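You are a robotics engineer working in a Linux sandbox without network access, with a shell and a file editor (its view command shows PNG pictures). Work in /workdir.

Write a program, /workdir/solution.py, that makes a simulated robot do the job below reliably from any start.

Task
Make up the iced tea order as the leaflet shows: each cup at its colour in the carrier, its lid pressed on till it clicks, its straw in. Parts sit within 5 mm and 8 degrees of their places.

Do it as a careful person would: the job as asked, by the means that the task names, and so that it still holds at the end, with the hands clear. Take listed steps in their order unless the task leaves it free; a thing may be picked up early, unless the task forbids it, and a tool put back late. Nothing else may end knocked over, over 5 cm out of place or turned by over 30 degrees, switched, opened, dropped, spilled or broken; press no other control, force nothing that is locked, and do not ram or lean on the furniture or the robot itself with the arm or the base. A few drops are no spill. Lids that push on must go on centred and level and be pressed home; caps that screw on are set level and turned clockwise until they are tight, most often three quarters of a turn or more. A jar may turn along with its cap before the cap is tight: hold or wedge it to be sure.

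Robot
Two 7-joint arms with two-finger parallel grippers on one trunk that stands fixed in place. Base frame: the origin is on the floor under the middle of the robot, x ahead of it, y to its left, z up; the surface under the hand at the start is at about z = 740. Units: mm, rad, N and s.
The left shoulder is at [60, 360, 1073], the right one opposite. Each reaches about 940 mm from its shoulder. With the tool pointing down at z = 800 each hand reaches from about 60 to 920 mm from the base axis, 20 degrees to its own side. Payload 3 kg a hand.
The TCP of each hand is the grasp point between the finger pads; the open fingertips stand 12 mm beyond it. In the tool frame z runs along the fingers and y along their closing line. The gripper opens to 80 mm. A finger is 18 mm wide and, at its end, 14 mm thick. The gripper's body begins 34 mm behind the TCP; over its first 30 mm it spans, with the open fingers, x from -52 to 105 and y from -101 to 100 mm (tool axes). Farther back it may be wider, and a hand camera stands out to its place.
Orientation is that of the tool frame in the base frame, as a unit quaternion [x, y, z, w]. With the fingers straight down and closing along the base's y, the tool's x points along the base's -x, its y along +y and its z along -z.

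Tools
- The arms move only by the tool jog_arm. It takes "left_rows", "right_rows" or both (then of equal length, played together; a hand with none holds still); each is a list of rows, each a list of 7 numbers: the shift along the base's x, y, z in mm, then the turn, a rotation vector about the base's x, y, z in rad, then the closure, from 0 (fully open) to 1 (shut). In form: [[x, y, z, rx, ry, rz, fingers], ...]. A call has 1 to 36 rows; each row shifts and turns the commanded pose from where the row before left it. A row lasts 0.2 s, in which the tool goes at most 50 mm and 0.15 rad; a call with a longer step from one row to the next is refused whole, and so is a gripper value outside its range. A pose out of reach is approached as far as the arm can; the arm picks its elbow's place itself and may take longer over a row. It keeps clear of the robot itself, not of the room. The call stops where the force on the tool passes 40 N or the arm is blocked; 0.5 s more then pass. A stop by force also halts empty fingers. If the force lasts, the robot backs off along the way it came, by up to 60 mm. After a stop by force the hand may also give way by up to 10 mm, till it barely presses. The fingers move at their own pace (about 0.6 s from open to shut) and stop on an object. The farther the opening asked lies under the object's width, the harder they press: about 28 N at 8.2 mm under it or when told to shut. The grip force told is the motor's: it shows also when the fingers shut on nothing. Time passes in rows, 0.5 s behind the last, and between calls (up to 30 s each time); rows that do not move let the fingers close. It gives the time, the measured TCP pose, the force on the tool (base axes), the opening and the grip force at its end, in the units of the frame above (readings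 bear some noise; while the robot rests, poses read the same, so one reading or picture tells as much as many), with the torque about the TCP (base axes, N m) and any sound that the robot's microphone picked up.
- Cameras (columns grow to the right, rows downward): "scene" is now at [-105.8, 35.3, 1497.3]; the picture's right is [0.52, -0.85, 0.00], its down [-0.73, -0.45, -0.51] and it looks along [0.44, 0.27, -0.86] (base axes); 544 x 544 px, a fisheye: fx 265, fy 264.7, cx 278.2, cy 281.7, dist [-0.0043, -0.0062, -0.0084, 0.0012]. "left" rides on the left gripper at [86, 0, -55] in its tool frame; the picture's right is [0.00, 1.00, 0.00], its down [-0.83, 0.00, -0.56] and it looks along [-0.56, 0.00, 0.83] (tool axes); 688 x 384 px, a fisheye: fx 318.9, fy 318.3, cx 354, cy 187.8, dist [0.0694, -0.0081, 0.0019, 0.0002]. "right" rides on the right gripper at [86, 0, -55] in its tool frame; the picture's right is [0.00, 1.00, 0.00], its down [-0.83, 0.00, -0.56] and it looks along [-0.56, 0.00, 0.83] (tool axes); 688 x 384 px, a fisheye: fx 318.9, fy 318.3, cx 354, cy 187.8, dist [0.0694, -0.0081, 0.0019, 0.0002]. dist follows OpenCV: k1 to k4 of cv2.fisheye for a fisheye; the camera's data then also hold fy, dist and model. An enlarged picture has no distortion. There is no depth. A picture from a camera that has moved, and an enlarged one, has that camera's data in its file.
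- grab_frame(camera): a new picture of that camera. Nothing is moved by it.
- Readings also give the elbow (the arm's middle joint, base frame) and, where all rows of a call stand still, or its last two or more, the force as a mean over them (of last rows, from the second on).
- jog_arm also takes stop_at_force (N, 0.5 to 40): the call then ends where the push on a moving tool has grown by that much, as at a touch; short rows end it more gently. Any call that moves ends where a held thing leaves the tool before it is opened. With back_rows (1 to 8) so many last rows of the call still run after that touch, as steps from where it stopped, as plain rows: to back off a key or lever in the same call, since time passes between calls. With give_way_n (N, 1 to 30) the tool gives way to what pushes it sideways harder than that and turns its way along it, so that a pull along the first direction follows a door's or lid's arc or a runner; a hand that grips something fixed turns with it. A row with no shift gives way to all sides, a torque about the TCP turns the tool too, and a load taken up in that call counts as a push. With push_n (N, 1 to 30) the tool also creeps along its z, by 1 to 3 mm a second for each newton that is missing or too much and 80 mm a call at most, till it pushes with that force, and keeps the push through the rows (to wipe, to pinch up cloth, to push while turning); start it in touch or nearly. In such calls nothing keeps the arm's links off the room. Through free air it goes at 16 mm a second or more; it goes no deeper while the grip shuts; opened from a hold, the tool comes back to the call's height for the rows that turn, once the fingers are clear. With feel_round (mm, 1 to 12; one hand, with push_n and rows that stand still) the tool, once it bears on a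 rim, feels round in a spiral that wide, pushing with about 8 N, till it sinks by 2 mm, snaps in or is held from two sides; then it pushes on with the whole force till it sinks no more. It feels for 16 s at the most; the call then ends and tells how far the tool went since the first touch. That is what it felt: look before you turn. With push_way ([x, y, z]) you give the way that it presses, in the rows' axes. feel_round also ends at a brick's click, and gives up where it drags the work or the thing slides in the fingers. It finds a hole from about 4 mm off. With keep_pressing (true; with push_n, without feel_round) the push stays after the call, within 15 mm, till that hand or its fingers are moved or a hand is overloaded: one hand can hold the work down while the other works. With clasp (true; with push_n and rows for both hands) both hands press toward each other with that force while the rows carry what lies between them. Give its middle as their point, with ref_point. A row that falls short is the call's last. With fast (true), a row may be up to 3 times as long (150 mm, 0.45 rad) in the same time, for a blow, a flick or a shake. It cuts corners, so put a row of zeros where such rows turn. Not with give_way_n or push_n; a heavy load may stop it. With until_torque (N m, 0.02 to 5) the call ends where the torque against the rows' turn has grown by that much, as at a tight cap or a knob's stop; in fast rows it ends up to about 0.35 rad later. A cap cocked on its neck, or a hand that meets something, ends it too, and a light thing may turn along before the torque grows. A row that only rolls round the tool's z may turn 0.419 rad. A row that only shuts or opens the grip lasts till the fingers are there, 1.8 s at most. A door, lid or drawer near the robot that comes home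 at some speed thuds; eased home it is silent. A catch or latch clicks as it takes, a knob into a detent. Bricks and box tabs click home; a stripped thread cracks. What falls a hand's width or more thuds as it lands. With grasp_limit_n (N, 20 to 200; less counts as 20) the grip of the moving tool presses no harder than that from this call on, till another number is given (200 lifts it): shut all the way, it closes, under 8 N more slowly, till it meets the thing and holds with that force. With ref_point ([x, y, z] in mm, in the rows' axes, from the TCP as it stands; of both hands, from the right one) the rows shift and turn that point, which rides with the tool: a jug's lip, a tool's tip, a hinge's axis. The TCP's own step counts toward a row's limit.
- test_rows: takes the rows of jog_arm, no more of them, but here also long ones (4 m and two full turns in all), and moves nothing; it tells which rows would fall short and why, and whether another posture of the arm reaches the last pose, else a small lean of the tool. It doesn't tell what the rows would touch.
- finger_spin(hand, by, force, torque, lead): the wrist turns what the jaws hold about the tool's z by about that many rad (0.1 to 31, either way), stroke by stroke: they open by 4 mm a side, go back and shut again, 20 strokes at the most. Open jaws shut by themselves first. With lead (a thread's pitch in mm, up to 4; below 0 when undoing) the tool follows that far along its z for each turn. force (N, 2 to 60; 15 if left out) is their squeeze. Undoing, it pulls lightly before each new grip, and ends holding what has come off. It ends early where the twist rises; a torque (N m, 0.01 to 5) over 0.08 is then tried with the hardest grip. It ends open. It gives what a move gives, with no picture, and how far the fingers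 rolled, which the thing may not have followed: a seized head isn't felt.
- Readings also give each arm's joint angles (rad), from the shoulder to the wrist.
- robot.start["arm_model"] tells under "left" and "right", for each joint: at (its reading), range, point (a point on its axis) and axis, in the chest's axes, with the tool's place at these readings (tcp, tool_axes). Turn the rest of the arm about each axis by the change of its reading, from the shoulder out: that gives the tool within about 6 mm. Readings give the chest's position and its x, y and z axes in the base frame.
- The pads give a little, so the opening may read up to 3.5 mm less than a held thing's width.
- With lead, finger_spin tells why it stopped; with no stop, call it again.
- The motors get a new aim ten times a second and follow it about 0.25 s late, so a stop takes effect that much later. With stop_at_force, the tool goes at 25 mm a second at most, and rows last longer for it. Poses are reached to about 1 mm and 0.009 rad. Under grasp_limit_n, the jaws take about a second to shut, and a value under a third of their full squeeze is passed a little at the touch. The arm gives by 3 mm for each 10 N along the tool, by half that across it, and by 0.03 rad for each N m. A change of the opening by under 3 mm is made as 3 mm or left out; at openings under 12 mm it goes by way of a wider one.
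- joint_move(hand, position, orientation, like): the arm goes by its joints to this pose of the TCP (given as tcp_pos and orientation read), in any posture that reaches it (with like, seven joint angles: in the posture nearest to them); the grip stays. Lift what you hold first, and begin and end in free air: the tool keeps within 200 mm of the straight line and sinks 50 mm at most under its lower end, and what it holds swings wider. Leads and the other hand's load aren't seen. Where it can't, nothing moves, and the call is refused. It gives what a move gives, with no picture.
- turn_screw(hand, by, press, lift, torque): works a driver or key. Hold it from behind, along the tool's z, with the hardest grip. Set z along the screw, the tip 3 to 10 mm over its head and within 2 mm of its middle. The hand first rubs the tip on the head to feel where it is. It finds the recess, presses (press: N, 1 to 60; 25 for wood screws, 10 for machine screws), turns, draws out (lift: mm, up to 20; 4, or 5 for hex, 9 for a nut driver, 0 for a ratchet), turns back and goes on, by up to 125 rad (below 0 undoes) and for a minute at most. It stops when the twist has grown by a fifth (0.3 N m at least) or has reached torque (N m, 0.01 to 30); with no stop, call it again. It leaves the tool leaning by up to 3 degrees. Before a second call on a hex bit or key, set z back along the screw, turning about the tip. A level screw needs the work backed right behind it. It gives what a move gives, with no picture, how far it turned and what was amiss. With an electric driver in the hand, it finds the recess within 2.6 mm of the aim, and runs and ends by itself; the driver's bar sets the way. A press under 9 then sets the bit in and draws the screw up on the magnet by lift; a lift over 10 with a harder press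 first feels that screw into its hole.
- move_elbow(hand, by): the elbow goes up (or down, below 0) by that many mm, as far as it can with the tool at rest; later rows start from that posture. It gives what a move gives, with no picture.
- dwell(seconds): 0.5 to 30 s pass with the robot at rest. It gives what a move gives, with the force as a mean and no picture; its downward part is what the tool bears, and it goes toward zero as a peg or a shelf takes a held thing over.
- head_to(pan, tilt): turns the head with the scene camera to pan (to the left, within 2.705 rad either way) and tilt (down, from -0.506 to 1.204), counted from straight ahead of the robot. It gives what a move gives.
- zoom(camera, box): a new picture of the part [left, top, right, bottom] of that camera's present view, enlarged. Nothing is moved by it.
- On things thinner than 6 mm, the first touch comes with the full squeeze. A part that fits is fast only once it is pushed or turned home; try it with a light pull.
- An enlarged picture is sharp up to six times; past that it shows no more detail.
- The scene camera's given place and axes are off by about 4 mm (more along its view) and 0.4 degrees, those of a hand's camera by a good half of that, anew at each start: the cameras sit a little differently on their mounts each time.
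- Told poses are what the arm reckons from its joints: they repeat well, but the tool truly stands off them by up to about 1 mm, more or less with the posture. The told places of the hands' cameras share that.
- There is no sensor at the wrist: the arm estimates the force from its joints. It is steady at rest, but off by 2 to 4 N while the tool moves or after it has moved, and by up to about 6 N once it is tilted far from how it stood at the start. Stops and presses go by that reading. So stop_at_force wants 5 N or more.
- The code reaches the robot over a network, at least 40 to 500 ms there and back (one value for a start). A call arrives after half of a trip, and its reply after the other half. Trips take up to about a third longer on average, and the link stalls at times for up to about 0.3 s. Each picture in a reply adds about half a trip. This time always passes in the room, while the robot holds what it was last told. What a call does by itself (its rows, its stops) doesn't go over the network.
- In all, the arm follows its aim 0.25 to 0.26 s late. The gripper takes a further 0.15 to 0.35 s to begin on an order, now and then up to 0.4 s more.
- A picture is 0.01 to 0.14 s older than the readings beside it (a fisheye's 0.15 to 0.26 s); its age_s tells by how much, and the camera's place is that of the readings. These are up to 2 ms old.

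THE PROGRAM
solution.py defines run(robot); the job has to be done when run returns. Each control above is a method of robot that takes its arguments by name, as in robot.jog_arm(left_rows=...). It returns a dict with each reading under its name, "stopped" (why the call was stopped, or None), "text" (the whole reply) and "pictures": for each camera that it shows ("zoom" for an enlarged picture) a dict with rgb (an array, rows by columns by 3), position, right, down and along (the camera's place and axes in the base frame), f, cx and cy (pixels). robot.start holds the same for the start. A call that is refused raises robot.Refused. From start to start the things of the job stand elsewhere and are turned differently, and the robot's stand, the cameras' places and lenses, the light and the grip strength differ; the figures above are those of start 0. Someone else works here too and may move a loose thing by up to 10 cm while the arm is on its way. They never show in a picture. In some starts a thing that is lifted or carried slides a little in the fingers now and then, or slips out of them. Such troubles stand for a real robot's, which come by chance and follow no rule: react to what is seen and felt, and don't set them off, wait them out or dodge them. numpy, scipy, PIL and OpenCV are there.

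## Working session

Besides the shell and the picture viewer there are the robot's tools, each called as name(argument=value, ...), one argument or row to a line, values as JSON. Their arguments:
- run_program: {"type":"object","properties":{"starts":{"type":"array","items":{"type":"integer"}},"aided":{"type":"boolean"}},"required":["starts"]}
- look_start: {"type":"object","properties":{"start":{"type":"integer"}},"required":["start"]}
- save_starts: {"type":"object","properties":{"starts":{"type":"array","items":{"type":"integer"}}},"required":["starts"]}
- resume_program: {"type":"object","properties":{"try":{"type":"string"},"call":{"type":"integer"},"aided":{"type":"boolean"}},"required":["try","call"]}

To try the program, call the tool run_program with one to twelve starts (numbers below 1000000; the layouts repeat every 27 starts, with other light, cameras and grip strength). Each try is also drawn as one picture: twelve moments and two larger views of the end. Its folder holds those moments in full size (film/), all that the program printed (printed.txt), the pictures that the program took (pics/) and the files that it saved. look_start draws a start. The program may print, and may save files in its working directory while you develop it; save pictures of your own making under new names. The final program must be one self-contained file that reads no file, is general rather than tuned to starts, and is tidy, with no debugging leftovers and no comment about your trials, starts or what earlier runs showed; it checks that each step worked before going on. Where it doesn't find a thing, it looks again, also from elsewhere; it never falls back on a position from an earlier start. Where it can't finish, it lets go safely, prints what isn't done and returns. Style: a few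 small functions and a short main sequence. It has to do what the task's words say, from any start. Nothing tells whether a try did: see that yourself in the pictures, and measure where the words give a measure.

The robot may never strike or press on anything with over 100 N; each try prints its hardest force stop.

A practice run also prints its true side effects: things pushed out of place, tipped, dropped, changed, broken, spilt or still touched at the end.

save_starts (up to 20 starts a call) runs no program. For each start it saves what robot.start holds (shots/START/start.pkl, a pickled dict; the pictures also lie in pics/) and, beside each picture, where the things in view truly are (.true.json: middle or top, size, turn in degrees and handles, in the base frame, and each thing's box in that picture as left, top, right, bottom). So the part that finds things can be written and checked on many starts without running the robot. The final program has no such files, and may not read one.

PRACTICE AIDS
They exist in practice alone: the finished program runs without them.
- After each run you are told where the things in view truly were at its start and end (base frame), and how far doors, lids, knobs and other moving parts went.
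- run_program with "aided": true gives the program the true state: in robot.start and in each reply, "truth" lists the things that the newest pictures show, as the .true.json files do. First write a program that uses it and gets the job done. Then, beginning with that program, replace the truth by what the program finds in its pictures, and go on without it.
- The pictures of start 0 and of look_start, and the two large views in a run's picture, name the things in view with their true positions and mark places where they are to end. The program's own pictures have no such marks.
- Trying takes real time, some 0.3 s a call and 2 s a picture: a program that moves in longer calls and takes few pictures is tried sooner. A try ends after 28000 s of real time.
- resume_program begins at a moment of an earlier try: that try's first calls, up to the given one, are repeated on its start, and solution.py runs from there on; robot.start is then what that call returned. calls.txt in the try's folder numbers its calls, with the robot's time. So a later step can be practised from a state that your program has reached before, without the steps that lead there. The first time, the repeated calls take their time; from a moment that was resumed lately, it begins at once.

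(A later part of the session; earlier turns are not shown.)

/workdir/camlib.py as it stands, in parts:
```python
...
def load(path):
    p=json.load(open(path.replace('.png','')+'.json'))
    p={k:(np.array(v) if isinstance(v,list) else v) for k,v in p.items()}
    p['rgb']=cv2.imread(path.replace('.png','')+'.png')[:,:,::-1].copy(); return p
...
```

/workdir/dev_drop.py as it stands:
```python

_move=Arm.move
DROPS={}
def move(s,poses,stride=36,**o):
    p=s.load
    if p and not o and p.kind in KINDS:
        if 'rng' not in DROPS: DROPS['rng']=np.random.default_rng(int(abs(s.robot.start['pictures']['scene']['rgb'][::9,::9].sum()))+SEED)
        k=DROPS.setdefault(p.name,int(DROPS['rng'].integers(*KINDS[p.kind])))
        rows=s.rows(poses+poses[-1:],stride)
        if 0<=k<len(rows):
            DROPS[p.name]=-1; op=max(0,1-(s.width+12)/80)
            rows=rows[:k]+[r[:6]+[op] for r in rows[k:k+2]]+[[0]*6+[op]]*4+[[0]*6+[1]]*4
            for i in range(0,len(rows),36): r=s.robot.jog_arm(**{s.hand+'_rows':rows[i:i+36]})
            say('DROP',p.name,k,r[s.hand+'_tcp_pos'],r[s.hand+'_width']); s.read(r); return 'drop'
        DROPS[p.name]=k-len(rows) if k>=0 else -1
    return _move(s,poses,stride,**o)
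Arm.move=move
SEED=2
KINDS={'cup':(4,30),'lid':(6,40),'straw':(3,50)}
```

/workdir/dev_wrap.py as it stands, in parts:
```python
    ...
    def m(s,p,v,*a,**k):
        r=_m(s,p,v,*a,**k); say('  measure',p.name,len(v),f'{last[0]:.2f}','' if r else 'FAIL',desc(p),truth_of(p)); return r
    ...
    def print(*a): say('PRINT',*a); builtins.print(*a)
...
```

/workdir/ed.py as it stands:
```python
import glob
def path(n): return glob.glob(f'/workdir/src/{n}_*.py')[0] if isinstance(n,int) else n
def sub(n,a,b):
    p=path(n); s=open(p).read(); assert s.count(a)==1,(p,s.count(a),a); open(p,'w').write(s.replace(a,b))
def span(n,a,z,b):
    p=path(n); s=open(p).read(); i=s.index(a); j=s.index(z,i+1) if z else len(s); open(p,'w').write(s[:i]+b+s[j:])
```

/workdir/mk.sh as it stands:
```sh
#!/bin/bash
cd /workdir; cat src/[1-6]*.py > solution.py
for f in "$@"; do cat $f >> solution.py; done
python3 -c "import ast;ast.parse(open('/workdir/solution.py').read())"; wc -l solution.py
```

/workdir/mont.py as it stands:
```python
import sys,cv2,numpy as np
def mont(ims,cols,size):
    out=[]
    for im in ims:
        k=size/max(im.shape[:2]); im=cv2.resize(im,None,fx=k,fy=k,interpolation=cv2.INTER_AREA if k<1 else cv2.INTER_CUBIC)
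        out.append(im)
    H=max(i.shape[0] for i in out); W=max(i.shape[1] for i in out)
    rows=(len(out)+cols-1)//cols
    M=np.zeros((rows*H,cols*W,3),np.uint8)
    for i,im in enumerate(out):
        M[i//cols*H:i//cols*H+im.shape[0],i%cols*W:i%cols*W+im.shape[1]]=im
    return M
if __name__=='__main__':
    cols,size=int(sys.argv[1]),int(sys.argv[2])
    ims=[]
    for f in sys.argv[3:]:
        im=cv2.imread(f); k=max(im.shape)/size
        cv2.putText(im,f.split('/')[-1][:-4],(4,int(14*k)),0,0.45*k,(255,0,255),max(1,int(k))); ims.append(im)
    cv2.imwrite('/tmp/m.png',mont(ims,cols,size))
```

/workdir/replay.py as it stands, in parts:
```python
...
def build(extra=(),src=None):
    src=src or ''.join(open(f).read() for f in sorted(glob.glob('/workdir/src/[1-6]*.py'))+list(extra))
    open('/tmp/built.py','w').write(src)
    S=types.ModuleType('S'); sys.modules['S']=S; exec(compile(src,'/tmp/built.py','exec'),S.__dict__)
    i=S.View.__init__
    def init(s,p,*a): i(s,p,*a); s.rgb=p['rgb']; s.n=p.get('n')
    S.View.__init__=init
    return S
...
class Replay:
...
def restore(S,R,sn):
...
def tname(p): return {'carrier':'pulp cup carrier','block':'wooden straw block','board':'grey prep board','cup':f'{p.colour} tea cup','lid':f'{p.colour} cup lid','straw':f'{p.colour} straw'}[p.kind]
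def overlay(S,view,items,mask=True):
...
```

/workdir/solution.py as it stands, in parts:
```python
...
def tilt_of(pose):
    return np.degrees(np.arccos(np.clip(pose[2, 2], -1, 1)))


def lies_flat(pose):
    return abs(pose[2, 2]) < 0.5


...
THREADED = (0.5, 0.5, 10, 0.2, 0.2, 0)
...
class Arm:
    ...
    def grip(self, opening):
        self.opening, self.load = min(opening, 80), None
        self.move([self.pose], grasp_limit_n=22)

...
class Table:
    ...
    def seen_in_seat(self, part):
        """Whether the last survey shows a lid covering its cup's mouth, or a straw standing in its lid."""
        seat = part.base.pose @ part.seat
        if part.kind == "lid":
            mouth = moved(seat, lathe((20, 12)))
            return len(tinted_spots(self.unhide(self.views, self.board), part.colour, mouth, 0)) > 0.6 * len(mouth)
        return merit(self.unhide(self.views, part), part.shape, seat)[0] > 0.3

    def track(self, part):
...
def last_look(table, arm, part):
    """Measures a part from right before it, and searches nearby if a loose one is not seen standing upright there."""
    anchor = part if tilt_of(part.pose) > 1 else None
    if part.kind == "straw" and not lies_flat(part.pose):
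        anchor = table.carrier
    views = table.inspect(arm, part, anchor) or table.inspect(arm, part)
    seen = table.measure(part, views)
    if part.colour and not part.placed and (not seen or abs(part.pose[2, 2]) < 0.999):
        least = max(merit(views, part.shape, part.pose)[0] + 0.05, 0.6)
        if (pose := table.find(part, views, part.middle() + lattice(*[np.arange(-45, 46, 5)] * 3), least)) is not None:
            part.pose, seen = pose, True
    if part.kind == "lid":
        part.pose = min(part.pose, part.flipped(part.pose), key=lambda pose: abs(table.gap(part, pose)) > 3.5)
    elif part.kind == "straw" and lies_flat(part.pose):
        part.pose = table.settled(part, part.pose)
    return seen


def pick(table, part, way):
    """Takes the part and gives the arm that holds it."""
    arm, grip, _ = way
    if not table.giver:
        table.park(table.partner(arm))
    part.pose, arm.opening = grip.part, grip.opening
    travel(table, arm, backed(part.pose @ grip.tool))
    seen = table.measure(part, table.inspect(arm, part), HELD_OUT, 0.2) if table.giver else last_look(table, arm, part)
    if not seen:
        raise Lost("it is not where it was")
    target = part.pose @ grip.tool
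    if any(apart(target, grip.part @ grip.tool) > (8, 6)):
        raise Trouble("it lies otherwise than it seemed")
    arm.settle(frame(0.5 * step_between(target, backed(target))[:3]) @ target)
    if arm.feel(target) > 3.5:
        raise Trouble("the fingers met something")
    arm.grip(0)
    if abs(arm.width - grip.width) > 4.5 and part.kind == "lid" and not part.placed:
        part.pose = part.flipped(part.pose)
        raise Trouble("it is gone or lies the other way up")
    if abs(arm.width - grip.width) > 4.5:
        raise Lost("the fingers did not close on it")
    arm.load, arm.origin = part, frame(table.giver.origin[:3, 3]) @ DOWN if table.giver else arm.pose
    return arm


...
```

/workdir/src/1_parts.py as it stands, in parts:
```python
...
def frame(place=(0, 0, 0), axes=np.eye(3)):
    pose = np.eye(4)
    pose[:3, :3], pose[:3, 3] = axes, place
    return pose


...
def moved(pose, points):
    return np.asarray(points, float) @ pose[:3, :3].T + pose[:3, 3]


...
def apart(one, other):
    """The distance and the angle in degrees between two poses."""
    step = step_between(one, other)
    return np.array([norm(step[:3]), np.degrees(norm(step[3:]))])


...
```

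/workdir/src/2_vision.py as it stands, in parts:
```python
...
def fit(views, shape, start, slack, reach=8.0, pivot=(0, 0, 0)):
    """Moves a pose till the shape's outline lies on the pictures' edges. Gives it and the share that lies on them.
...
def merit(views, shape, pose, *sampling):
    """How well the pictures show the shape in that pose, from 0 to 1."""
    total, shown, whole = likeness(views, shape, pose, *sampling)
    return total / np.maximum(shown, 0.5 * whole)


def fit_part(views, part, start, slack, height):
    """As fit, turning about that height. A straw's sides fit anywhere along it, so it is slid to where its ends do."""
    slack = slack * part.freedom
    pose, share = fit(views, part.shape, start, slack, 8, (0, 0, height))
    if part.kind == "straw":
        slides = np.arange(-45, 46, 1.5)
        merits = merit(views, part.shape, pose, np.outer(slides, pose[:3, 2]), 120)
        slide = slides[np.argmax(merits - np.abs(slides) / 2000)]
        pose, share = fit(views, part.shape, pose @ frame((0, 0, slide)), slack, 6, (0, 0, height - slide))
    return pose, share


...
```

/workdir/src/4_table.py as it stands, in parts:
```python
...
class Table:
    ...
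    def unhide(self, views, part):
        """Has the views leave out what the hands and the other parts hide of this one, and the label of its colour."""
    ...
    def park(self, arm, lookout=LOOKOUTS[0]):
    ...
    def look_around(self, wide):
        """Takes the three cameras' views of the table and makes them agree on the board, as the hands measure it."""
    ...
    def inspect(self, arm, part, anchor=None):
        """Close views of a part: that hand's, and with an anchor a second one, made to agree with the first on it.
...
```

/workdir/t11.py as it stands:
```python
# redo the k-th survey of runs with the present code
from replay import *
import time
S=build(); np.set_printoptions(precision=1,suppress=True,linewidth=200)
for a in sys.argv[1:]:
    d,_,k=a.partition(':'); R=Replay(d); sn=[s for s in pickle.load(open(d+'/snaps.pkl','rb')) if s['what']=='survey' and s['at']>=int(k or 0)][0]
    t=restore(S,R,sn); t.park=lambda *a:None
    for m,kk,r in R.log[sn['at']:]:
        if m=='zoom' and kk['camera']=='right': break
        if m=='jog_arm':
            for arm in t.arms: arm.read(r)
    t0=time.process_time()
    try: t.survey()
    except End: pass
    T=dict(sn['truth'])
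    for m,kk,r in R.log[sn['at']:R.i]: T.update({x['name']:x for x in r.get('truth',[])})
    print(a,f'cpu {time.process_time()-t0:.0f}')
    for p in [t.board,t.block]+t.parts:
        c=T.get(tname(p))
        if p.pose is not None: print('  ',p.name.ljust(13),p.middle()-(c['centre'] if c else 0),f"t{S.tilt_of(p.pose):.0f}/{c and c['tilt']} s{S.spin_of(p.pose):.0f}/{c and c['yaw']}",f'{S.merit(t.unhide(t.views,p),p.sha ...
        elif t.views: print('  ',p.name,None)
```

```bash
cd /workdir && n=$(grep -n "DROP red straw" runs/027_start60/trace.txt | cut -d: -f1); tail -n +$n runs/027_start60/trace.txt | head -16 | grep zoom; ls runs/027_start60/pics | grep -E "^(30[0-9])" | head -20; cat t13.py; cat replay.py
```

```text
#300 zoom left [281, 25, 417, 153]
#302 zoom right [292, 207, 415, 326]
#305 zoom left [105, 0, 602, 384]
#306 zoom right [105, 0, 602, 384]
#307 zoom scene [134, 154, 407, 427]
#310 zoom left [105, 0, 602, 384]
#311 zoom right [105, 0, 602, 384]
#312 zoom scene [97, 117, 446, 466]
305_zoom.json
305_zoom.png
307_zoom.json
307_zoom.png
import sys
name=sys.argv.pop(1)
exec(open('t11.py').read().replace("for p in [t.board,t.block]+t.parts:","for p in [t.by[name]]:"))
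from mont import mont
p=t.by[name]; ims=[]; t.unhide(t.views,p)
P=p.pose if p.pose is not None else S.frame(np.subtract(T[tname(p)]['centre'],(0,0,p.height/2)))
for k in (0,1):
  for v in t.views:
    im=np.ascontiguousarray(v.rgb[:,:,::-1]) if k==0 else np.dstack([np.uint8(v.tint(next(iter(p.shape)))*255)]*2+[np.uint8(v.maps['depth']<1e4)*150])
    uv,_=v.project(S.moved(P,p.skin)); c=(uv.min(0)+uv.max(0))/2; h=np.ptp(uv,axis=0).max()/2*1.6
    im=cv2.warpAffine(im,np.array([[190/h,0,190-190/h*c[0]],[0,190/h,190-190/h*c[1]]]),(380,380),flags=cv2.INTER_CUBIC)
    for u in v.project(S.edge_gaps(v,p.shape,P,2)[:,:3])[0]: cv2.circle(im,tuple(np.int32((u-c)*190/h+190)),1,(255,0,255),-1)
    ims.append(im)
cv2.imwrite('/tmp/m.png',mont(ims,3,380))
if p.kind=='straw': print(S.merit(t.views,p.shape,P,np.outer(np.arange(-12,40,3),P[:3,2]),120)*100)
import pickle,glob,types,sys,numpy as np,cv2,os
def build(extra=(),src=None):
    src=src or ''.join(open(f).read() for f in sorted(glob.glob('/workdir/src/[1-6]*.py'))+list(extra))
    open('/tmp/built.py','w').write(src)
    S=types.ModuleType('S'); sys.modules['S']=S; exec(compile(src,'/tmp/built.py','exec'),S.__dict__)
    i=S.View.__init__
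    def init(s,p,*a): i(s,p,*a); s.rgb=p['rgb']; s.n=p.get('n')
    S.View.__init__=init
    return S
class End(BaseException): pass
class Replay:
    class Refused(Exception): pass
    def __init__(s,d,strict=True):
        s.d=d; s.start,s.log=pickle.load(open(d+'/log.pkl','rb')); s.i=0; s.strict=strict
        for c,p in s.start['pictures'].items(): p['rgb']=np.zeros(p['rgb'],np.uint8)
        files=sorted([f for f in glob.glob(d+'/pics/*.png') if not os.path.basename(f).startswith('000_')],key=lambda f:int(os.path.basename(f).split('_')[0]))
        idx=[i for i,l in enumerate(s.log) if isinstance(l[2],dict) and l[2]['pictures']]
        s.files=dict(zip(idx,files)); s.missing=len(idx)-len(files)
    def reply(s,i):
        r=s.log[i][2]
        if isinstance(r,str): raise s.Refused(r)
        def rgb(v): return cv2.imdecode(v['png'],1) if 'png' in v else cv2.imread(s.files[i])[:,:,::-1]
        return {**r,'pictures':{k:{**v,'rgb':rgb(v),'n':i+1} for k,v in r['pictures'].items()}}
    def __getattr__(s,n):
        def f(**k):
            while True:
                if s.i>=len(s.log): raise End()
                m,kk,r=s.log[s.i]; s.i+=1
                if m==n and kk.get('camera')==k.get('camera') and ('left_rows' in k)==('left_rows' in kk): return s.reply(s.i-1)
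                assert not s.strict,(s.i,m,n)
        return f
def restore(S,R,sn):
    t=S.Table(R); R.i=sn['at']; R.strict=False
    t.by={p.name:p for p in [t.board,t.block]+t.parts}
    for n,d in sn['parts'].items(): t.by[n].__dict__.update(d)
    for p in t.parts:
        if p.kind=='lid' and p.base.closed: p.shape=S.shape_of('lid on cup',p.colour)
    for a,d in zip(t.arms,sn['arms']): a.__dict__.update(d); a.load=t.by.get(a.load); t.by[a.hand]=a
    t.head_error=sn['head_error']; t.head=sn['head'] and {**sn['head'],'rgb':np.zeros(sn['head']['rgb'])}
    t.views=[1] if sn['at'] else []
    return t
def tname(p): return {'carrier':'pulp cup carrier','block':'wooden straw block','board':'grey prep board','cup':f'{p.colour} tea cup','lid':f'{p.colour} cup lid','straw':f'{p.colour} straw'}[p.kind]
def overlay(S,view,items,mask=True):
    im=np.ascontiguousarray(np.asarray(view.rgb)[:,:,::-1]).copy()
    for shape,pose in items:
        rows=S.edge_gaps(view,shape,pose,1.2); uv,_=view.project(rows[:,:3])
        for u,r in zip(uv,rows):
            ok=abs(r[6])<max(.7,1.5/r[7])
            cv2.circle(im,(int(u[0]*16),int(u[1]*16)),28,(255,255,0) if ok else (255,0,255),-1,cv2.LINE_AA,4)
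    cv2.putText(im,str(view.n),(5,30),0,1,(255,0,255),2)
    return im
```

```bash
cd /workdir && python3 mont.py 2 700 runs/027_start60/pics/305_zoom.png runs/027_start60/pics/307_zoom.png; ls runs/027_start60/pics | wc -l; ls runs/027_start60/pics | tail -3; grep -h "measure .* straw 2" runs/02[2-7]*/trace.txt -A1 | grep -B1 CONFIRM | grep measure | awk '{print $2,$5,$6}' | sed 's/ \[.*//' | sort | tr '\n' ';'
```

```text
528
735_zoom.png
736_zoom.json
736_zoom.png
green 0.96;green 0.98;green 1.00;green 1.00;green 1.00;green 1.00;green 1.00;green 1.00;green 1.00;green 1.00;green 1.00;green 1.00;green 1.00;green 1.00;green 1.00;green 1.00;green 1.00;green 1.00;green 1.00;green 1.00;green 1.00;green 1.00;green 1.00;green 1.00;green 1.00;green 1.00;green 1.00;green 1.00;green 1.00;red 0.00 FAIL;red 0.04 FAIL;red 0.12 FAIL;red 0.44 FAIL;red 0.86;red 1.00;red 1.00;red 1.00;red 1.00;red 1.00;red 1.00;red 1.00;red 1.00;red 1.00;red 1.00;red 1.00;red 1.00;red 1.00;red 1.00;red 1.00;red 1.00;red 1.00;red 1.00;red 1.00;red 1.00;red 1.00;red 1.00;red 1.00;red 1.00;red 1.00;red 1.00;yellow 0.00 FAIL;yellow 0.04 FAIL;yellow 0.15 FAIL;yellow 0.50 FAIL;yellow 0.89;yellow 0.91;yellow 0.98;yellow 1.00;yellow 1.00;yellow 1.00;yellow 1.00;yellow 1.00;yellow 1.00;yellow 1.00;yellow 1.00;yellow 1.00;yellow 1.00;yellow 1.00;yellow 1.00;yellow 1.00;yellow 1.00;yellow 1.00;yellow 1.00;yellow 1.00;yellow 1.00;yellow 1.00;yellow 1.00;yellow 1.00;yellow 1.00;yellow 1.00;yellow 1.00;yellow 1.00;yellow 1.00;
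```

View /tmp/m.png

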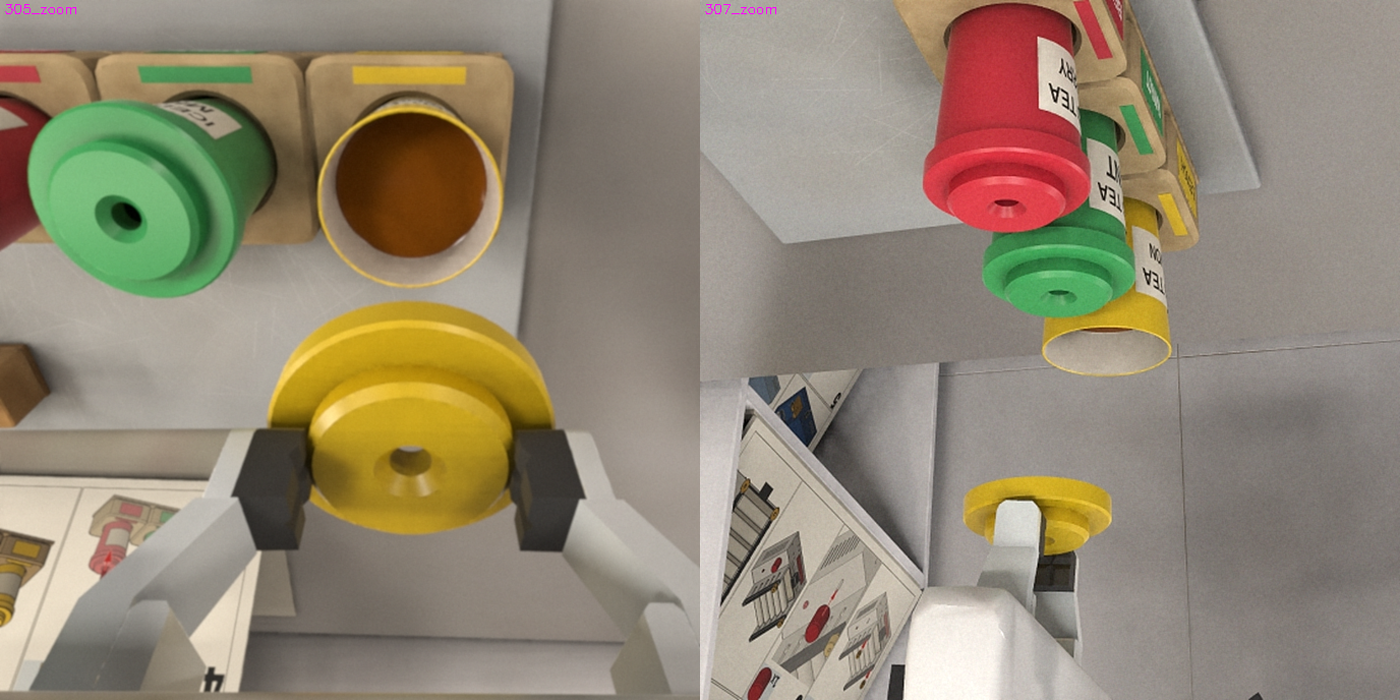

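```bash
cd /workdir && cat > t23.py <<'E'
from replay import *
from mont import mont
S=build(); ims=[]
for d,name,at in (('runs/027_start60','red straw',299),('runs/024_start74','yellow straw',None)):
    R=Replay(d); sns=[s for s in pickle.load(open(d+'/snaps.pkl','rb')) if s['what']=='inspect' and s['args'][1]==name]
    sn=[s for s in sns if s['at']==at][0] if at else sns[-1]
    t=restore(S,R,sn); p=t.by[name]; a=t.by[sn['args'][0]]
    views=t.unhide(t.inspect(a,p,p.base),p)
    pose,share=S.fit_part(views,p,p.pose,S.THREADED,0.63*150); print(share,S.apart(pose,p.pose), S.fit(views,p.shape,p.pose,S.THREADED,8,(0,0,95))[1])
    ims+=[overlay(S,v,[(p.shape,pose)]) for v in views]
cv2.imwrite('/tmp/m.png',mont(ims,2,500))
E
python3 t23.py
```

```text
0.4444444444444444 [27.98811139  4.37960701] 1.0
0.5 [19.84383927  1.92122302] 1.0
```

View /tmp/m.png

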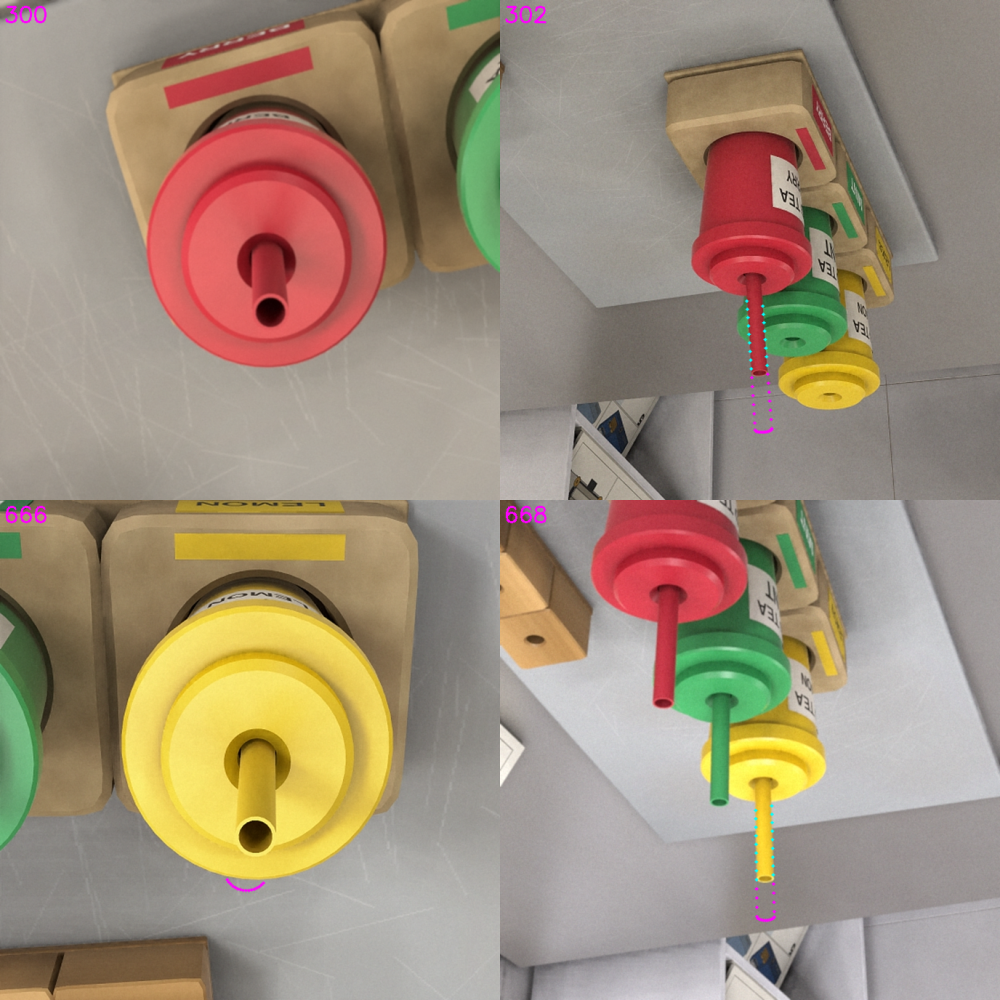

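```bash
cd /workdir && python3 - <<'E'
from ed import *
sub(2,'''        pose, share = fit(views, part.shape, pose @ frame((0, 0, slide)), slack, 6, (0, 0, height - slide))
    return pose, share
''','''        slid = fit(views, part.shape, pose @ frame((0, 0, slide)), slack, 6, (0, 0, height - slide))
        if slid[1] > share - 0.1:
            return slid
    return pose, share
''')
E
cat t11.py; nproc; cat > t24.py <<'E'
from replay import *
S=build()
for d in sys.argv[1:]:
    R=Replay(d); out=[]
    if R.missing: continue
    for sn in [s for s in pickle.load(open(d+'/snaps.pkl','rb')) if s['what']=='survey'][-4:]:
        t=restore(S,R,sn)
        try:
            for a in t.arms: t.park(a)
            t.look_around(1)
        except End: continue
        for p in t.parts[-3:]:
            if not p.base.placed: continue
            seat=p.base.pose@p.seat; v=t.unhide(t.views,p)
            T=np.linalg.norm(np.subtract(sn['truth'][tname(p)]['centre'],S.moved(seat,(0,0,75))))<6
            print(T,d[5:],p.name,'%.2f'%S.merit(v,p.shape,seat)[0],'%.2f'%S.fit(v,p.shape,seat,S.THREADED,8,(0,0,95))[1],*sorted('%.2f'%S.fit([x],p.shape,seat,(3,3,3,.1,.1,0),6,(0,0,95))[1] for x in v))
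E
ls -d runs/022* runs/024* runs/027* | xargs -P 4 -n 6 python3 t24.py > /tmp/o.txt 2>&1; grep -c ^True /tmp/o.txt; grep -c ^False /tmp/o.txt; grep ^True /tmp/o.txt | sort -k8 | head -8;  grep ^True /tmp/o.txt | sort -k6 | head -5; grep ^False /tmp/o.txt | sort -k8 | tail -8; grep ^False /tmp/o.txt | sort -k6 | tail -4; grep -v "^True\|^False" /tmp/o.txt | tail -5
```

```text
# redo the k-th survey of runs with the present code
from replay import *
import time
S=build(); np.set_printoptions(precision=1,suppress=True,linewidth=200)
for a in sys.argv[1:]:
    d,_,k=a.partition(':'); R=Replay(d); sn=[s for s in pickle.load(open(d+'/snaps.pkl','rb')) if s['what']=='survey' and s['at']>=int(k or 0)][0]
    t=restore(S,R,sn); t.park=lambda *a:None
    for m,kk,r in R.log[sn['at']:]:
        if m=='zoom' and kk['camera']=='right': break
        if m=='jog_arm':
            for arm in t.arms: arm.read(r)
    t0=time.process_time()
    try: t.survey()
    except End: pass
    T=dict(sn['truth'])
    for m,kk,r in R.log[sn['at']:R.i]: T.update({x['name']:x for x in r.get('truth',[])})
    print(a,f'cpu {time.process_time()-t0:.0f}')
    for p in [t.board,t.block]+t.parts:
        c=T.get(tname(p))
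        if p.pose is not None: print('  ',p.name.ljust(13),p.middle()-(c['centre'] if c else 0),f"t{S.tilt_of(p.pose):.0f}/{c and c['tilt']} s{S.spin_of(p.pose):.0f}/{c and c['yaw']}",f'{S.merit(t.unhide(t.views,p),p.shape,p.pose)[0]:.2f}' if t.views else '')
        elif t.views: print('  ',p.name,None)
2
167
125
True 027_start74 green straw 0.01 0.67 0.00 0.96 1.00
True 022_start12 green straw 0.36 0.85 0.90 1.00 1.00
True 022_start12 green straw 0.41 0.93 1.00 1.00 1.00
True 022_start12 red straw 0.40 1.00 0.95 1.00 1.00
True 022_start12 red straw 0.41 1.00 0.95 1.00 1.00
True 022_start12 red straw 0.42 1.00 0.95 1.00 1.00
True 022_start12 yellow straw 0.51 1.00 1.00 1.00 1.00
True 022_start15 green straw 0.36 0.94 1.00 1.00 1.00
True 027_start74 green straw 0.01 0.67 0.00 0.96 1.00
True 022_start48 green straw 0.37 0.82 1.00 1.00 1.00
True 022_start29 green straw 0.28 0.84 1.00 1.00 1.00
True 022_start12 green straw 0.36 0.85 0.90 1.00 1.00
True 022_start35 red straw 0.44 0.85 1.00 1.00 1.00
False 022_start29 yellow straw 0.00 0.03 0.00 0.00 0.12
False 022_start37 yellow straw 0.00 0.17 0.00 0.00 0.12
False 022_start37 yellow straw 0.00 0.14 0.00 0.00 0.19
False 022_start47 yellow straw 0.01 0.23 0.00 0.00 0.64
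False 022_start47 yellow straw 0.01 0.23 0.00 0.00 0.67
False 024_start74 yellow straw 0.11 0.26 0.00 0.00 0.68
False 024_start74 yellow straw 0.07 0.27 0.00 0.00 0.73
False 024_start74 yellow straw 0.06 0.25 0.00 0.00 0.77
False 022_start47 yellow straw 0.01 0.23 0.00 0.00 0.67
False 024_start74 yellow straw 0.06 0.25 0.00 0.00 0.77
False 024_start74 yellow straw 0.11 0.26 0.00 0.00 0.68
False 024_start74 yellow straw 0.07 0.27 0.00 0.00 0.73
```

```bash
cd /workdir && python3 - <<'E'
from ed import *
sub(4,'''        return merit(self.unhide(self.views, part), part.shape, seat)[0] > 0.3
''','''        return fit(self.unhide(self.views, part), part.shape, seat, THREADED, 8, (0, 0, 95))[1] > 0.55
''')
sub(6,'''    if part.kind == "straw" and not lies_flat(part.pose):
        anchor''','''    if part.kind == "straw" and abs(tilt_of(part.pose) - 90) > 10:
        anchor''')
sub(6,'''grip.part @ grip.tool) > (8, 6)):''','''grip.part @ grip.tool) > (8 + part.tries // 2, 6 + part.tries // 2)):''')
E
./mk.sh dev_wrap.py dev_drop.py; sed -i 's/^KINDS=.*/KINDS={"straw":(3,45)}/' solution.py; tail -2 solution.py
```

```text
1344 solution.py
SEED=2
KINDS={"straw":(3,45)}
```

run_program(
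  starts=[55,60,56,63,69,76],
  aided=true,
)

```text
start 55: the program ran to its end; ended at 598 s after 291 calls; force stops 0; side effects: none; picture: runs/028_start55/film.png
truly, at the start (base frame, mm): pulp cup carrier middle [598.0, 38.0, 771.0], turned 136.0 degrees; yellow tea cup middle [792.0, 234.0, 800.0], turned -119.0 degrees; yellow straw middle [768.0, 71.0, 832.0], turned -89.0 degrees; green tea cup middle [700.0, 401.0, 800.0], turned -12.0 degrees; green straw middle [770.0, 21.0, 832.0], turned -89.0 degrees; red tea cup middle [662.0, 220.0, 800.0], turned -15.0 degrees; red straw middle [767.0, 121.0, 832.0], turned -89.0 degrees; yellow cup lid middle [722.0, -231.0, 760.0], turned 41.0 degrees; green cup lid middle [795.0, -117.0, 760.0], turned 0.0 degrees; red cup lid middle [611.0, -126.0, 760.0], turned 87.0 degrees; grey prep board middle [693.0, 69.0, 746.0], turned -89.0 degrees; wooden straw block middle [768.0, 71.0, 768.0], turned -89.0 degrees
truly, at the end (base frame, mm): pulp cup carrier middle [671.0, 47.0, 771.0], turned -89.0 degrees; yellow tea cup middle [670.0, 130.0, 804.0], turned -90.0 degrees; yellow straw middle [670.0, 130.0, 835.0], turned -103.0 degrees; green tea cup middle [672.0, 47.0, 804.0], turned -89.0 degrees; green straw middle [672.0, 47.0, 835.0], turned -88.0 degrees; red tea cup middle [673.0, -37.0, 804.0], turned -89.0 degrees; red straw middle [673.0, -37.0, 835.0], turned -75.0 degrees; yellow cup lid middle [670.0, 130.0, 853.0], turned 55.0 degrees; green cup lid middle [672.0, 47.0, 853.0], turned 31.0 degrees; red cup lid middle [673.0, -37.0, 853.0], turned 70.0 degrees
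red straw: it slipped out of the fingers
The order is made up.
calls 291 cpu 113

start 60: the program ran to its end; ended at 911 s after 451 calls; force stops 0; side effects: none; picture: runs/028_start60/film.png
truly, at the start (base frame, mm): pulp cup carrier middle [542.0, 16.0, 771.0], turned 51.0 degrees; yellow tea cup middle [722.0, 202.0, 800.0], turned -60.0 degrees; yellow straw middle [710.0, 59.0, 832.0], turned -87.0 degrees; green tea cup middle [650.0, 404.0, 800.0], turned -29.0 degrees; green straw middle [713.0, 9.0, 832.0], turned -87.0 degrees; red tea cup middle [602.0, 266.0, 800.0], turned 86.0 degrees; red straw middle [707.0, 109.0, 832.0], turned -87.0 degrees; yellow cup lid middle [652.0, -244.0, 760.0], turned -87.0 degrees; green cup lid middle [726.0, -125.0, 760.0], turned -27.0 degrees; red cup lid middle [619.0, -164.0, 760.0], turned -164.0 degrees; grey prep board middle [635.0, 55.0, 746.0], turned -87.0 degrees
truly, at the end (base frame, mm): pulp cup carrier middle [595.0, -181.0, 771.0], turned -88.0 degrees; yellow tea cup middle [592.0, -96.0, 804.0], turned -88.0 degrees; yellow straw middle [657.0, 94.0, 756.0], turned -23.0 degrees; green tea cup middle [596.0, -180.0, 804.0], turned -87.0 degrees; green straw middle [595.0, -180.0, 835.0], turned -69.0 degrees; red tea cup middle [598.0, -266.0, 804.0], turned -88.0 degrees; red straw middle [599.0, -266.0, 835.0], turned -84.0 degrees; yellow cup lid middle [592.0, -96.0, 853.0], turned -56.0 degrees; green cup lid middle [596.0, -180.0, 853.0], turned -26.0 degrees; red cup lid middle [598.0, -266.0, 853.0], turned 162.0 degrees
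yellow straw: it slipped out of the fingers
yellow straw: it does not go into its place
yellow straw: no hand could get at it
yellow straw: the fingers met something
yellow straw: the fingers met something
yellow straw: the fingers met something
yellow straw: the fingers met something
yellow straw: the fingers met something
yellow straw: the fingers met something
yellow straw: the fingers met something
yellow straw: the fingers met something
yellow straw: the fingers met something
Not done: yellow straw
calls 451 cpu 207

start 56: the program ran to its end; ended at 543 s after 289 calls; force stops 0; side effects: none; picture: runs/028_start56/film.png
truly, at the start (base frame, mm): pulp cup carrier middle [549.0, -39.0, 770.0], turned 83.0 degrees; yellow tea cup middle [804.0, 151.0, 800.0], turned -79.0 degrees; yellow straw middle [760.0, -20.0, 832.0], turned -92.0 degrees; green tea cup middle [694.0, 317.0, 800.0], turned 37.0 degrees; green straw middle [758.0, -70.0, 832.0], turned -92.0 degrees; red tea cup middle [600.0, 157.0, 800.0], turned -137.0 degrees; red straw middle [761.0, 30.0, 832.0], turned -92.0 degrees; yellow cup lid middle [687.0, -352.0, 760.0], turned -169.0 degrees; green cup lid middle [720.0, -153.0, 760.0], turned 87.0 degrees; red cup lid middle [619.0, -216.0, 760.0], turned -92.0 degrees; grey prep board middle [685.0, -18.0, 746.0], turned -92.0 degrees; wooden straw block middle [760.0, -20.0, 768.0], turned -92.0 degrees; small toast square middle [839.0, 240.0, 1468.0], turned -93.0 degrees; frankfurter piece middle [839.0, 145.0, 1470.0], turned -91.0 degrees; small toast square middle [839.0, 330.0, 1468.0], turned -95.0 degrees
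truly, at the end (base frame, mm): pulp cup carrier middle [630.0, -16.0, 771.0], turned -92.0 degrees; yellow tea cup middle [634.0, 68.0, 804.0], turned -92.0 degrees; yellow straw middle [634.0, 67.0, 835.0], turned -93.0 degrees; green tea cup middle [631.0, -17.0, 804.0], turned -92.0 degrees; green straw middle [630.0, -17.0, 835.0], turned -93.0 degrees; red tea cup middle [628.0, -100.0, 804.0], turned -90.0 degrees; red straw middle [628.0, -100.0, 835.0], turned -93.0 degrees; yellow cup lid middle [634.0, 68.0, 853.0], turned -140.0 degrees; green cup lid middle [631.0, -17.0, 853.0], turned 107.0 degrees; red cup lid middle [628.0, -100.0, 853.0], turned -122.0 degrees
yellow straw: it slipped out of the fingers
The order is made up.
calls 289 cpu 106

start 63: the program ran to its end; ended at 717 s after 334 calls; force stops 0; side effects: none; picture: runs/028_start63/film.png
truly, at the start (base frame, mm): pulp cup carrier middle [537.0, 134.0, 771.0], turned -44.0 degrees; yellow tea cup middle [751.0, 338.0, 800.0], turned 86.0 degrees; yellow straw middle [712.0, 120.0, 832.0], turned -89.0 degrees; green tea cup middle [680.0, 478.0, 800.0], turned 117.0 degrees; green straw middle [714.0, 71.0, 832.0], turned -89.0 degrees; red tea cup middle [530.0, 328.0, 800.0], turned -140.0 degrees; red straw middle [711.0, 170.0, 832.0], turned -89.0 degrees; yellow cup lid middle [674.0, -191.0, 760.0], turned 29.0 degrees; green cup lid middle [760.0, -69.0, 760.0], turned 85.0 degrees; red cup lid middle [528.0, -68.0, 760.0], turned 98.0 degrees; cucumber round middle [789.0, -110.0, 1466.0], turned -86.0 degrees; cucumber round middle [789.0, -200.0, 1466.0], turned -89.0 degrees; wooden straw block middle [712.0, 121.0, 768.0], turned -89.0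 degrees; grey prep board middle [637.0, 119.0, 746.0], turned -89.0 degrees; cherry tomato middle [789.0, -15.0, 1473.0], turned -90.0 degrees; iced tea leaflet middle [918.0, 172.0, 873.0], turned -91.0 degrees
truly, at the end (base frame, mm): pulp cup carrier middle [592.0, 139.0, 771.0], turned -89.0 degrees; yellow tea cup middle [591.0, 223.0, 804.0], turned -90.0 degrees; yellow straw middle [591.0, 224.0, 835.0], turned -88.0 degrees; green tea cup middle [593.0, 139.0, 804.0], turned -90.0 degrees; green straw middle [594.0, 139.0, 835.0], turned -71.0 degrees; red tea cup middle [594.0, 55.0, 804.0], turned -90.0 degrees; red straw middle [594.0, 55.0, 835.0], turned 91.0 degrees; yellow cup lid middle [591.0, 223.0, 853.0], turned 66.0 degrees; green cup lid middle [593.0, 139.0, 853.0], turned 125.0 degrees; red cup lid middle [594.0, 55.0, 853.0], turned 96.0 degrees
green cup: it slipped out of the fingers
green cup: it is not where it was
red straw: it slipped out of the fingers
green straw: it slipped out of the fingers
The order is made up.
calls 334 cpu 133

start 69: the program ran to its end; ended at 519 s after 314 calls; force stops 0; side effects: none; picture: runs/028_start69/film.png
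truly, at the start (base frame, mm): pulp cup carrier middle [575.0, 163.0, 771.0], turned 84.0 degrees; yellow tea cup middle [793.0, 276.0, 800.0], turned 19.0 degrees; yellow straw middle [768.0, 121.0, 832.0], turned -93.0 degrees; green tea cup middle [707.0, 469.0, 800.0], turned -18.0 degrees; green straw middle [765.0, 71.0, 832.0], turned -93.0 degrees; red tea cup middle [643.0, 347.0, 800.0], turned 168.0 degrees; red straw middle [771.0, 171.0, 832.0], turned -93.0 degrees; yellow cup lid middle [720.0, -214.0, 760.0], turned 149.0 degrees; green cup lid middle [778.0, -18.0, 760.0], turned 168.0 degrees; red cup lid middle [555.0, -53.0, 760.0], turned 83.0 degrees; grey prep board middle [693.0, 126.0, 746.0], turned -93.0 degrees; wooden straw block middle [768.0, 121.0, 768.0], turned -93.0 degrees; frankfurter piece middle [839.0, 295.0, 1470.0], turned -91.0 degrees; small toast square middle [839.0, 390.0, 1468.0], turned -93.0 degrees
truly, at the end (base frame, mm): pulp cup carrier middle [636.0, 149.0, 771.0], turned -94.0 degrees; yellow tea cup middle [641.0, 233.0, 804.0], turned -93.0 degrees; yellow straw middle [641.0, 233.0, 835.0], turned -98.0 degrees; green tea cup middle [637.0, 150.0, 804.0], turned -93.0 degrees; green straw middle [637.0, 150.0, 835.0], turned -63.0 degrees; red tea cup middle [632.0, 65.0, 804.0], turned -93.0 degrees; red straw middle [631.0, 65.0, 835.0], turned -97.0 degrees; yellow cup lid middle [641.0, 233.0, 853.0], turned -157.0 degrees; green cup lid middle [637.0, 150.0, 853.0], turned 138.0 degrees; red cup lid middle [632.0, 65.0, 853.0], turned 100.0 degrees
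red cup: the fingers did not close on it
yellow cup: it slipped out of the fingers
green lid: it slipped out of the fingers
yellow straw: it slipped out of the fingers
The order is made up.
calls 314 cpu 125

start 76: the program ran to its end; ended at 554 s after 280 calls; force stops 0; side effects: none; picture: runs/028_start76/film.png
truly, at the start (base frame, mm): pulp cup carrier middle [564.0, 227.0, 771.0], turned 8.0 degrees; yellow tea cup middle [763.0, 366.0, 800.0], turned -158.0 degrees; green tea cup middle [715.0, 476.0, 800.0], turned 48.0 degrees; green straw middle [764.0, 142.0, 832.0], turned -91.0 degrees; red tea cup middle [663.0, 373.0, 800.0], turned -87.0 degrees; red straw middle [766.0, 242.0, 832.0], turned -91.0 degrees; yellow cup lid middle [725.0, -96.0, 760.0], turned -157.0 degrees; green cup lid middle [790.0, 11.0, 760.0], turned -36.0 degrees; red cup lid middle [591.0, -49.0, 760.0], turned 80.0 degrees; grey prep board middle [690.0, 194.0, 746.0], turned -91.0 degrees; wooden straw block middle [765.0, 192.0, 768.0], turned -91.0 degrees
truly, at the end (base frame, mm): pulp cup carrier middle [635.0, 175.0, 771.0], turned -91.0 degrees; yellow tea cup middle [638.0, 260.0, 804.0], turned -93.0 degrees; yellow straw middle [638.0, 260.0, 835.0], turned -92.0 degrees; green tea cup middle [635.0, 174.0, 804.0], turned -92.0 degrees; green straw middle [635.0, 174.0, 835.0], turned -78.0 degrees; red tea cup middle [634.0, 92.0, 804.0], turned -91.0 degrees; red straw middle [634.0, 92.0, 835.0], turned -93.0 degrees; yellow cup lid middle [638.0, 260.0, 853.0], turned -165.0 degrees; green cup lid middle [635.0, 174.0, 853.0], turned -96.0 degrees; red cup lid middle [634.0, 92.0, 853.0], turned 94.0 degrees
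green cup: the fingers did not close on it
The order is made up.
calls 280 cpu 100
```

```bash
cd /workdir && n=$(grep -n "DROP yellow straw" runs/028_start60/trace.txt | cut -d: -f1); tail -n +$n runs/028_start60/trace.txt | grep -v "zoom\|align" | cut -c1-190 | head -62
```

```text
DROP yellow straw 0 [585.7, 129.4, 1016.5] 0.0
PRINT yellow straw: it slipped out of the fingers
#255 t475.5 left {'grasp_limit_n': 22} [585.7, 129.4, 1016.5] F [-1.2, -3.1, 2.5] w 28.2 []
  measure yellow lid 1 0.99  [575.8, 135.2, 853.3] t0.0 s-87 | err [-0.2, 1.2, 0.3] T t0 y-55.0
  measure yellow straw 2 0.00 FAIL [575.1, 135.0, 835.0] t0.0 s-87 | err [-113.9, 36.0, 46.0] T t90 y-86.0
CONFIRM yellow straw False None 
  found yellow straw [683.4, 97.6, 788.9] t90.4 s4 [0.96] | err [-5.6, -1.4, -0.1] T t90 y-86.0 cpu 10.6
  no way yellow straw 24 cpu 0.2
  no way yellow straw 0 cpu 0.0
PLAN yellow straw left take h-176 l15 set h-87 l15 board [ -30. -170.  230.] spin -180 cpu 1.0
  measure yellow straw 1 1.00  [690.2, 99.7, 790.9] t91.0 s4 | err [1.2, 0.7, 1.9] T t90 y-86.0
  measure yellow straw 2 0.92  [690.2, 99.7, 791.9] t89.9 s4 | err [1.2, 0.7, 2.9] T t90 y-86.0
#271 t517.1 left {'stop_at_force': 6} [751.5, 103.9, 796.0] F [-2.7, 0.0, 0.3] w 21.1 []
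  feel 0.6 [0.5 0.  0.3]
#272 t518.8 left {'grasp_limit_n': 22} [751.4, 103.6, 796.1] F [-2.1, 0.3, 0.4] w 7.0 []
  no way yellow straw 24 cpu 0.5
PLAN yellow straw right take h80 l84 set h-42 l6 block [-50.   0.   5.] spin -120 cpu 0.9
  measure yellow straw 2 0.81  [465.0, -4.1, 967.2] t91.4 s93 | err [-0.0, -2.1, 0.2] T t90 y3.0
#279 t536.4 right {'stop_at_force': 6} [468.2, -70.4, 965.6] F [0.9, -0.1, 1.4] w 27.8 []
  feel 0.6 [-0.2 -0.4 -0.4]
#280 t538.5 right {'grasp_limit_n': 22} [468.1, -70.5, 965.6] F [0.3, 0.8, 1.7] w 7.4 []
#281 t540.0 left {'grasp_limit_n': 22} [461.3, 60.5, 974.3] F [-0.6, -2.0, 1.6] w 28.2 []
#284 right hand would fall short: row 5, 6, 7 (row 5: joint 1 at its end (1 is at the shoulder); short by 51.0 mm and 0.332 rad; another posture of the arm reaches the last pose)
#285 right hand would fall short: row 5, 6, 7 (row 5: joint 1 at its end (1 is at the shoulder); short by 49.0 mm and 0.332 rad; another posture of the arm reaches the last pose)
#286 right hand would fall short: row 5, 6, 7 (row 5: joint 1 at its end (1 is at the shoulder); short by 54.0 mm and 0.314 rad; another posture of the arm reaches the last pose)
#287 right hand would fall short: row 4, 5, 6, 7 (row 4: joint 1, 6 at its end (1 is at the shoulder); short by 63.0 mm and 0.628 rad; another posture of the arm reaches the last pose)
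#288 right hand would fall short: row 4, 5, 6, 7 (row 4: joint 1 at its end (1 is at the shoulder); short by 11.0 mm and 0.122 rad; another posture of the arm reaches the last pose)
  no way yellow straw 24 cpu 0.4
#289 right hand would fall short: row 5, 6, 7 (row 5: joint 1 at its end (1 is at the shoulder); short by 31.0 mm and 0.192 rad; another posture of the arm reaches the last pose)
#290 right hand would fall short: row 5, 6, 7 (row 5: joint 1 at its end (1 is at the shoulder); short by 36.0 mm and 0.244 rad; another posture of the arm reaches the last pose)
#291 right hand would fall short: row 3, 4, 5, 6, 7 (row 3: joint 1, 6 at its end (1 is at the shoulder); short by 5.0 mm and 0.052 rad; another posture of the arm reaches the last pose)
#292 right hand would fall short: row 3, 4, 5, 6, 7 (row 3: joint 1, 6 at its end (1 is at the shoulder); short by 12.0 mm and 0.14 rad; another posture of the arm reaches the last pose)
#293 right hand would fall short: row 4, 5, 6, 7 (row 4: joint 1 at its end (1 is at the shoulder); short by 3.0 mm and 0.035 rad; another posture of the arm reaches the last pose)
#294 right hand would fall short: row 3, 4, 5, 6, 7 (row 3: joint 1, 6 at its end (1 is at the shoulder); short by 5.0 mm and 0.052 rad; another posture of the arm reaches the last pose)
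#295 right hand would fall short: row 3, 4, 5, 6, 7 (row 3: joint 1 at its end (1 is at the shoulder); short by 8.0 mm and 0.07 rad; another posture of the arm reaches the last pose)
  no way yellow straw 72 cpu 1.4
PRINT yellow straw: it does not go into its place
#297 t560.9 right {'stop_at_force': 6} [691.5, 66.7, 886.0] F [0.4, 0.9, 0.9] w 7.0 ["stopped in row 27 (right hand): the force on the tool changed by as much as was asked; the commanded pos
  feel 2.6 [-0.2  0.3  2.6]
#298 t563.1 right {'grasp_limit_n': 22} [692.5, 65.6, 886.0] F [-0.2, 1.5, 0.6] w 28.2 ['heard: thud']
  found yellow straw None None  cpu 11.7
  found yellow straw [651.4, 92.0, 756.4] t90.4 s-116 [0.95] | err [-3.6, -2.0, 0.4] T t90 y-25.0 cpu 1.5
  found red straw [584.2, -31.6, 835.0] t0.0 s-87 [0.16] | err [0.2, 1.4, -0.0] T t0 y-84.0 cpu 0.5
  found green straw [580.0, 52.3, 835.0] t0.0 s-87 [0.13] | err [-0.0, 1.3, -0.0] T t0 y-69.0 cpu 0.5
  no way yellow straw 24 cpu 0.3
  no way yellow straw 0 cpu 0.0
  no way yellow straw 72 cpu 0.7
  no way yellow straw 72 cpu 0.4
PLAN red lid right take h-8 l40 set h-8 l40 board [318. -52. 105.] spin -0 cpu 1.4
  measure red lid 1 1.00  [582.9, -32.9, 853.3] t0.0 s-87 | err [-1.1, 0.1, 0.3] T t0 y162.0
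#319 t627.4 right {'stop_at_force': 6} [588.2, -34.2, 871.7] F [-2.0, -0.2, 3.1] w 58.2 []
  feel 0.7 [ 0.2 -0.5  0.4]
#320 t629.1 right {'grasp_limit_n': 22} [588.4, -34.0, 871.7] F [-1.8, 0.0, 5.7] w 42.2 []
#321 t637.0 right {'stop_at_force': 12} [599.2, -209.5, 871.9] F [-1.0, 4.9, 5.9] w 42.2 []
#322 t640.3 right {'stop_at_force': 12} [603.1, -268.4, 871.9] F [-0.2, 4.2, 5.8] w 42.2 []
PRINT yellow straw: no hand could get at it
#323 t642.2 right {'grasp_limit_n': 22} [603.1, -268.5, 871.9] F [0.0, 1.5, 2.5] w 54.4 []
  found yellow straw [657.2, 94.7, 757.7] t91.4 s65 [0.66] | err [0.2, 0.7, 1.7] T t90 y-23.0 cpu 2.1
PLAN yellow straw left take h65 l43 set h-42 l48 yellow lid [  0.   0. -85.] spin -135 cpu 0.8
  measure yellow straw 1 1.00  [657.5, 94.4, 755.5] t90.4 s-114 | err [0.5, 0.4, -0.5] T t90 y-23.0
  measure yellow straw 2 0.97  [657.5, 94.4, 755.6] t90.4 s-114 | err [0.5, 0.4, -0.4] T t90 y-23.0
#340 t676.8 left {'stop_at_force': 6} [683.8, 154.8, 793.1] F [1.4, 0.3, 0.7] w 28.2 ["stopped in row 4 (left hand): the force on the tool changed by as much as was asked; the commanded pose
```

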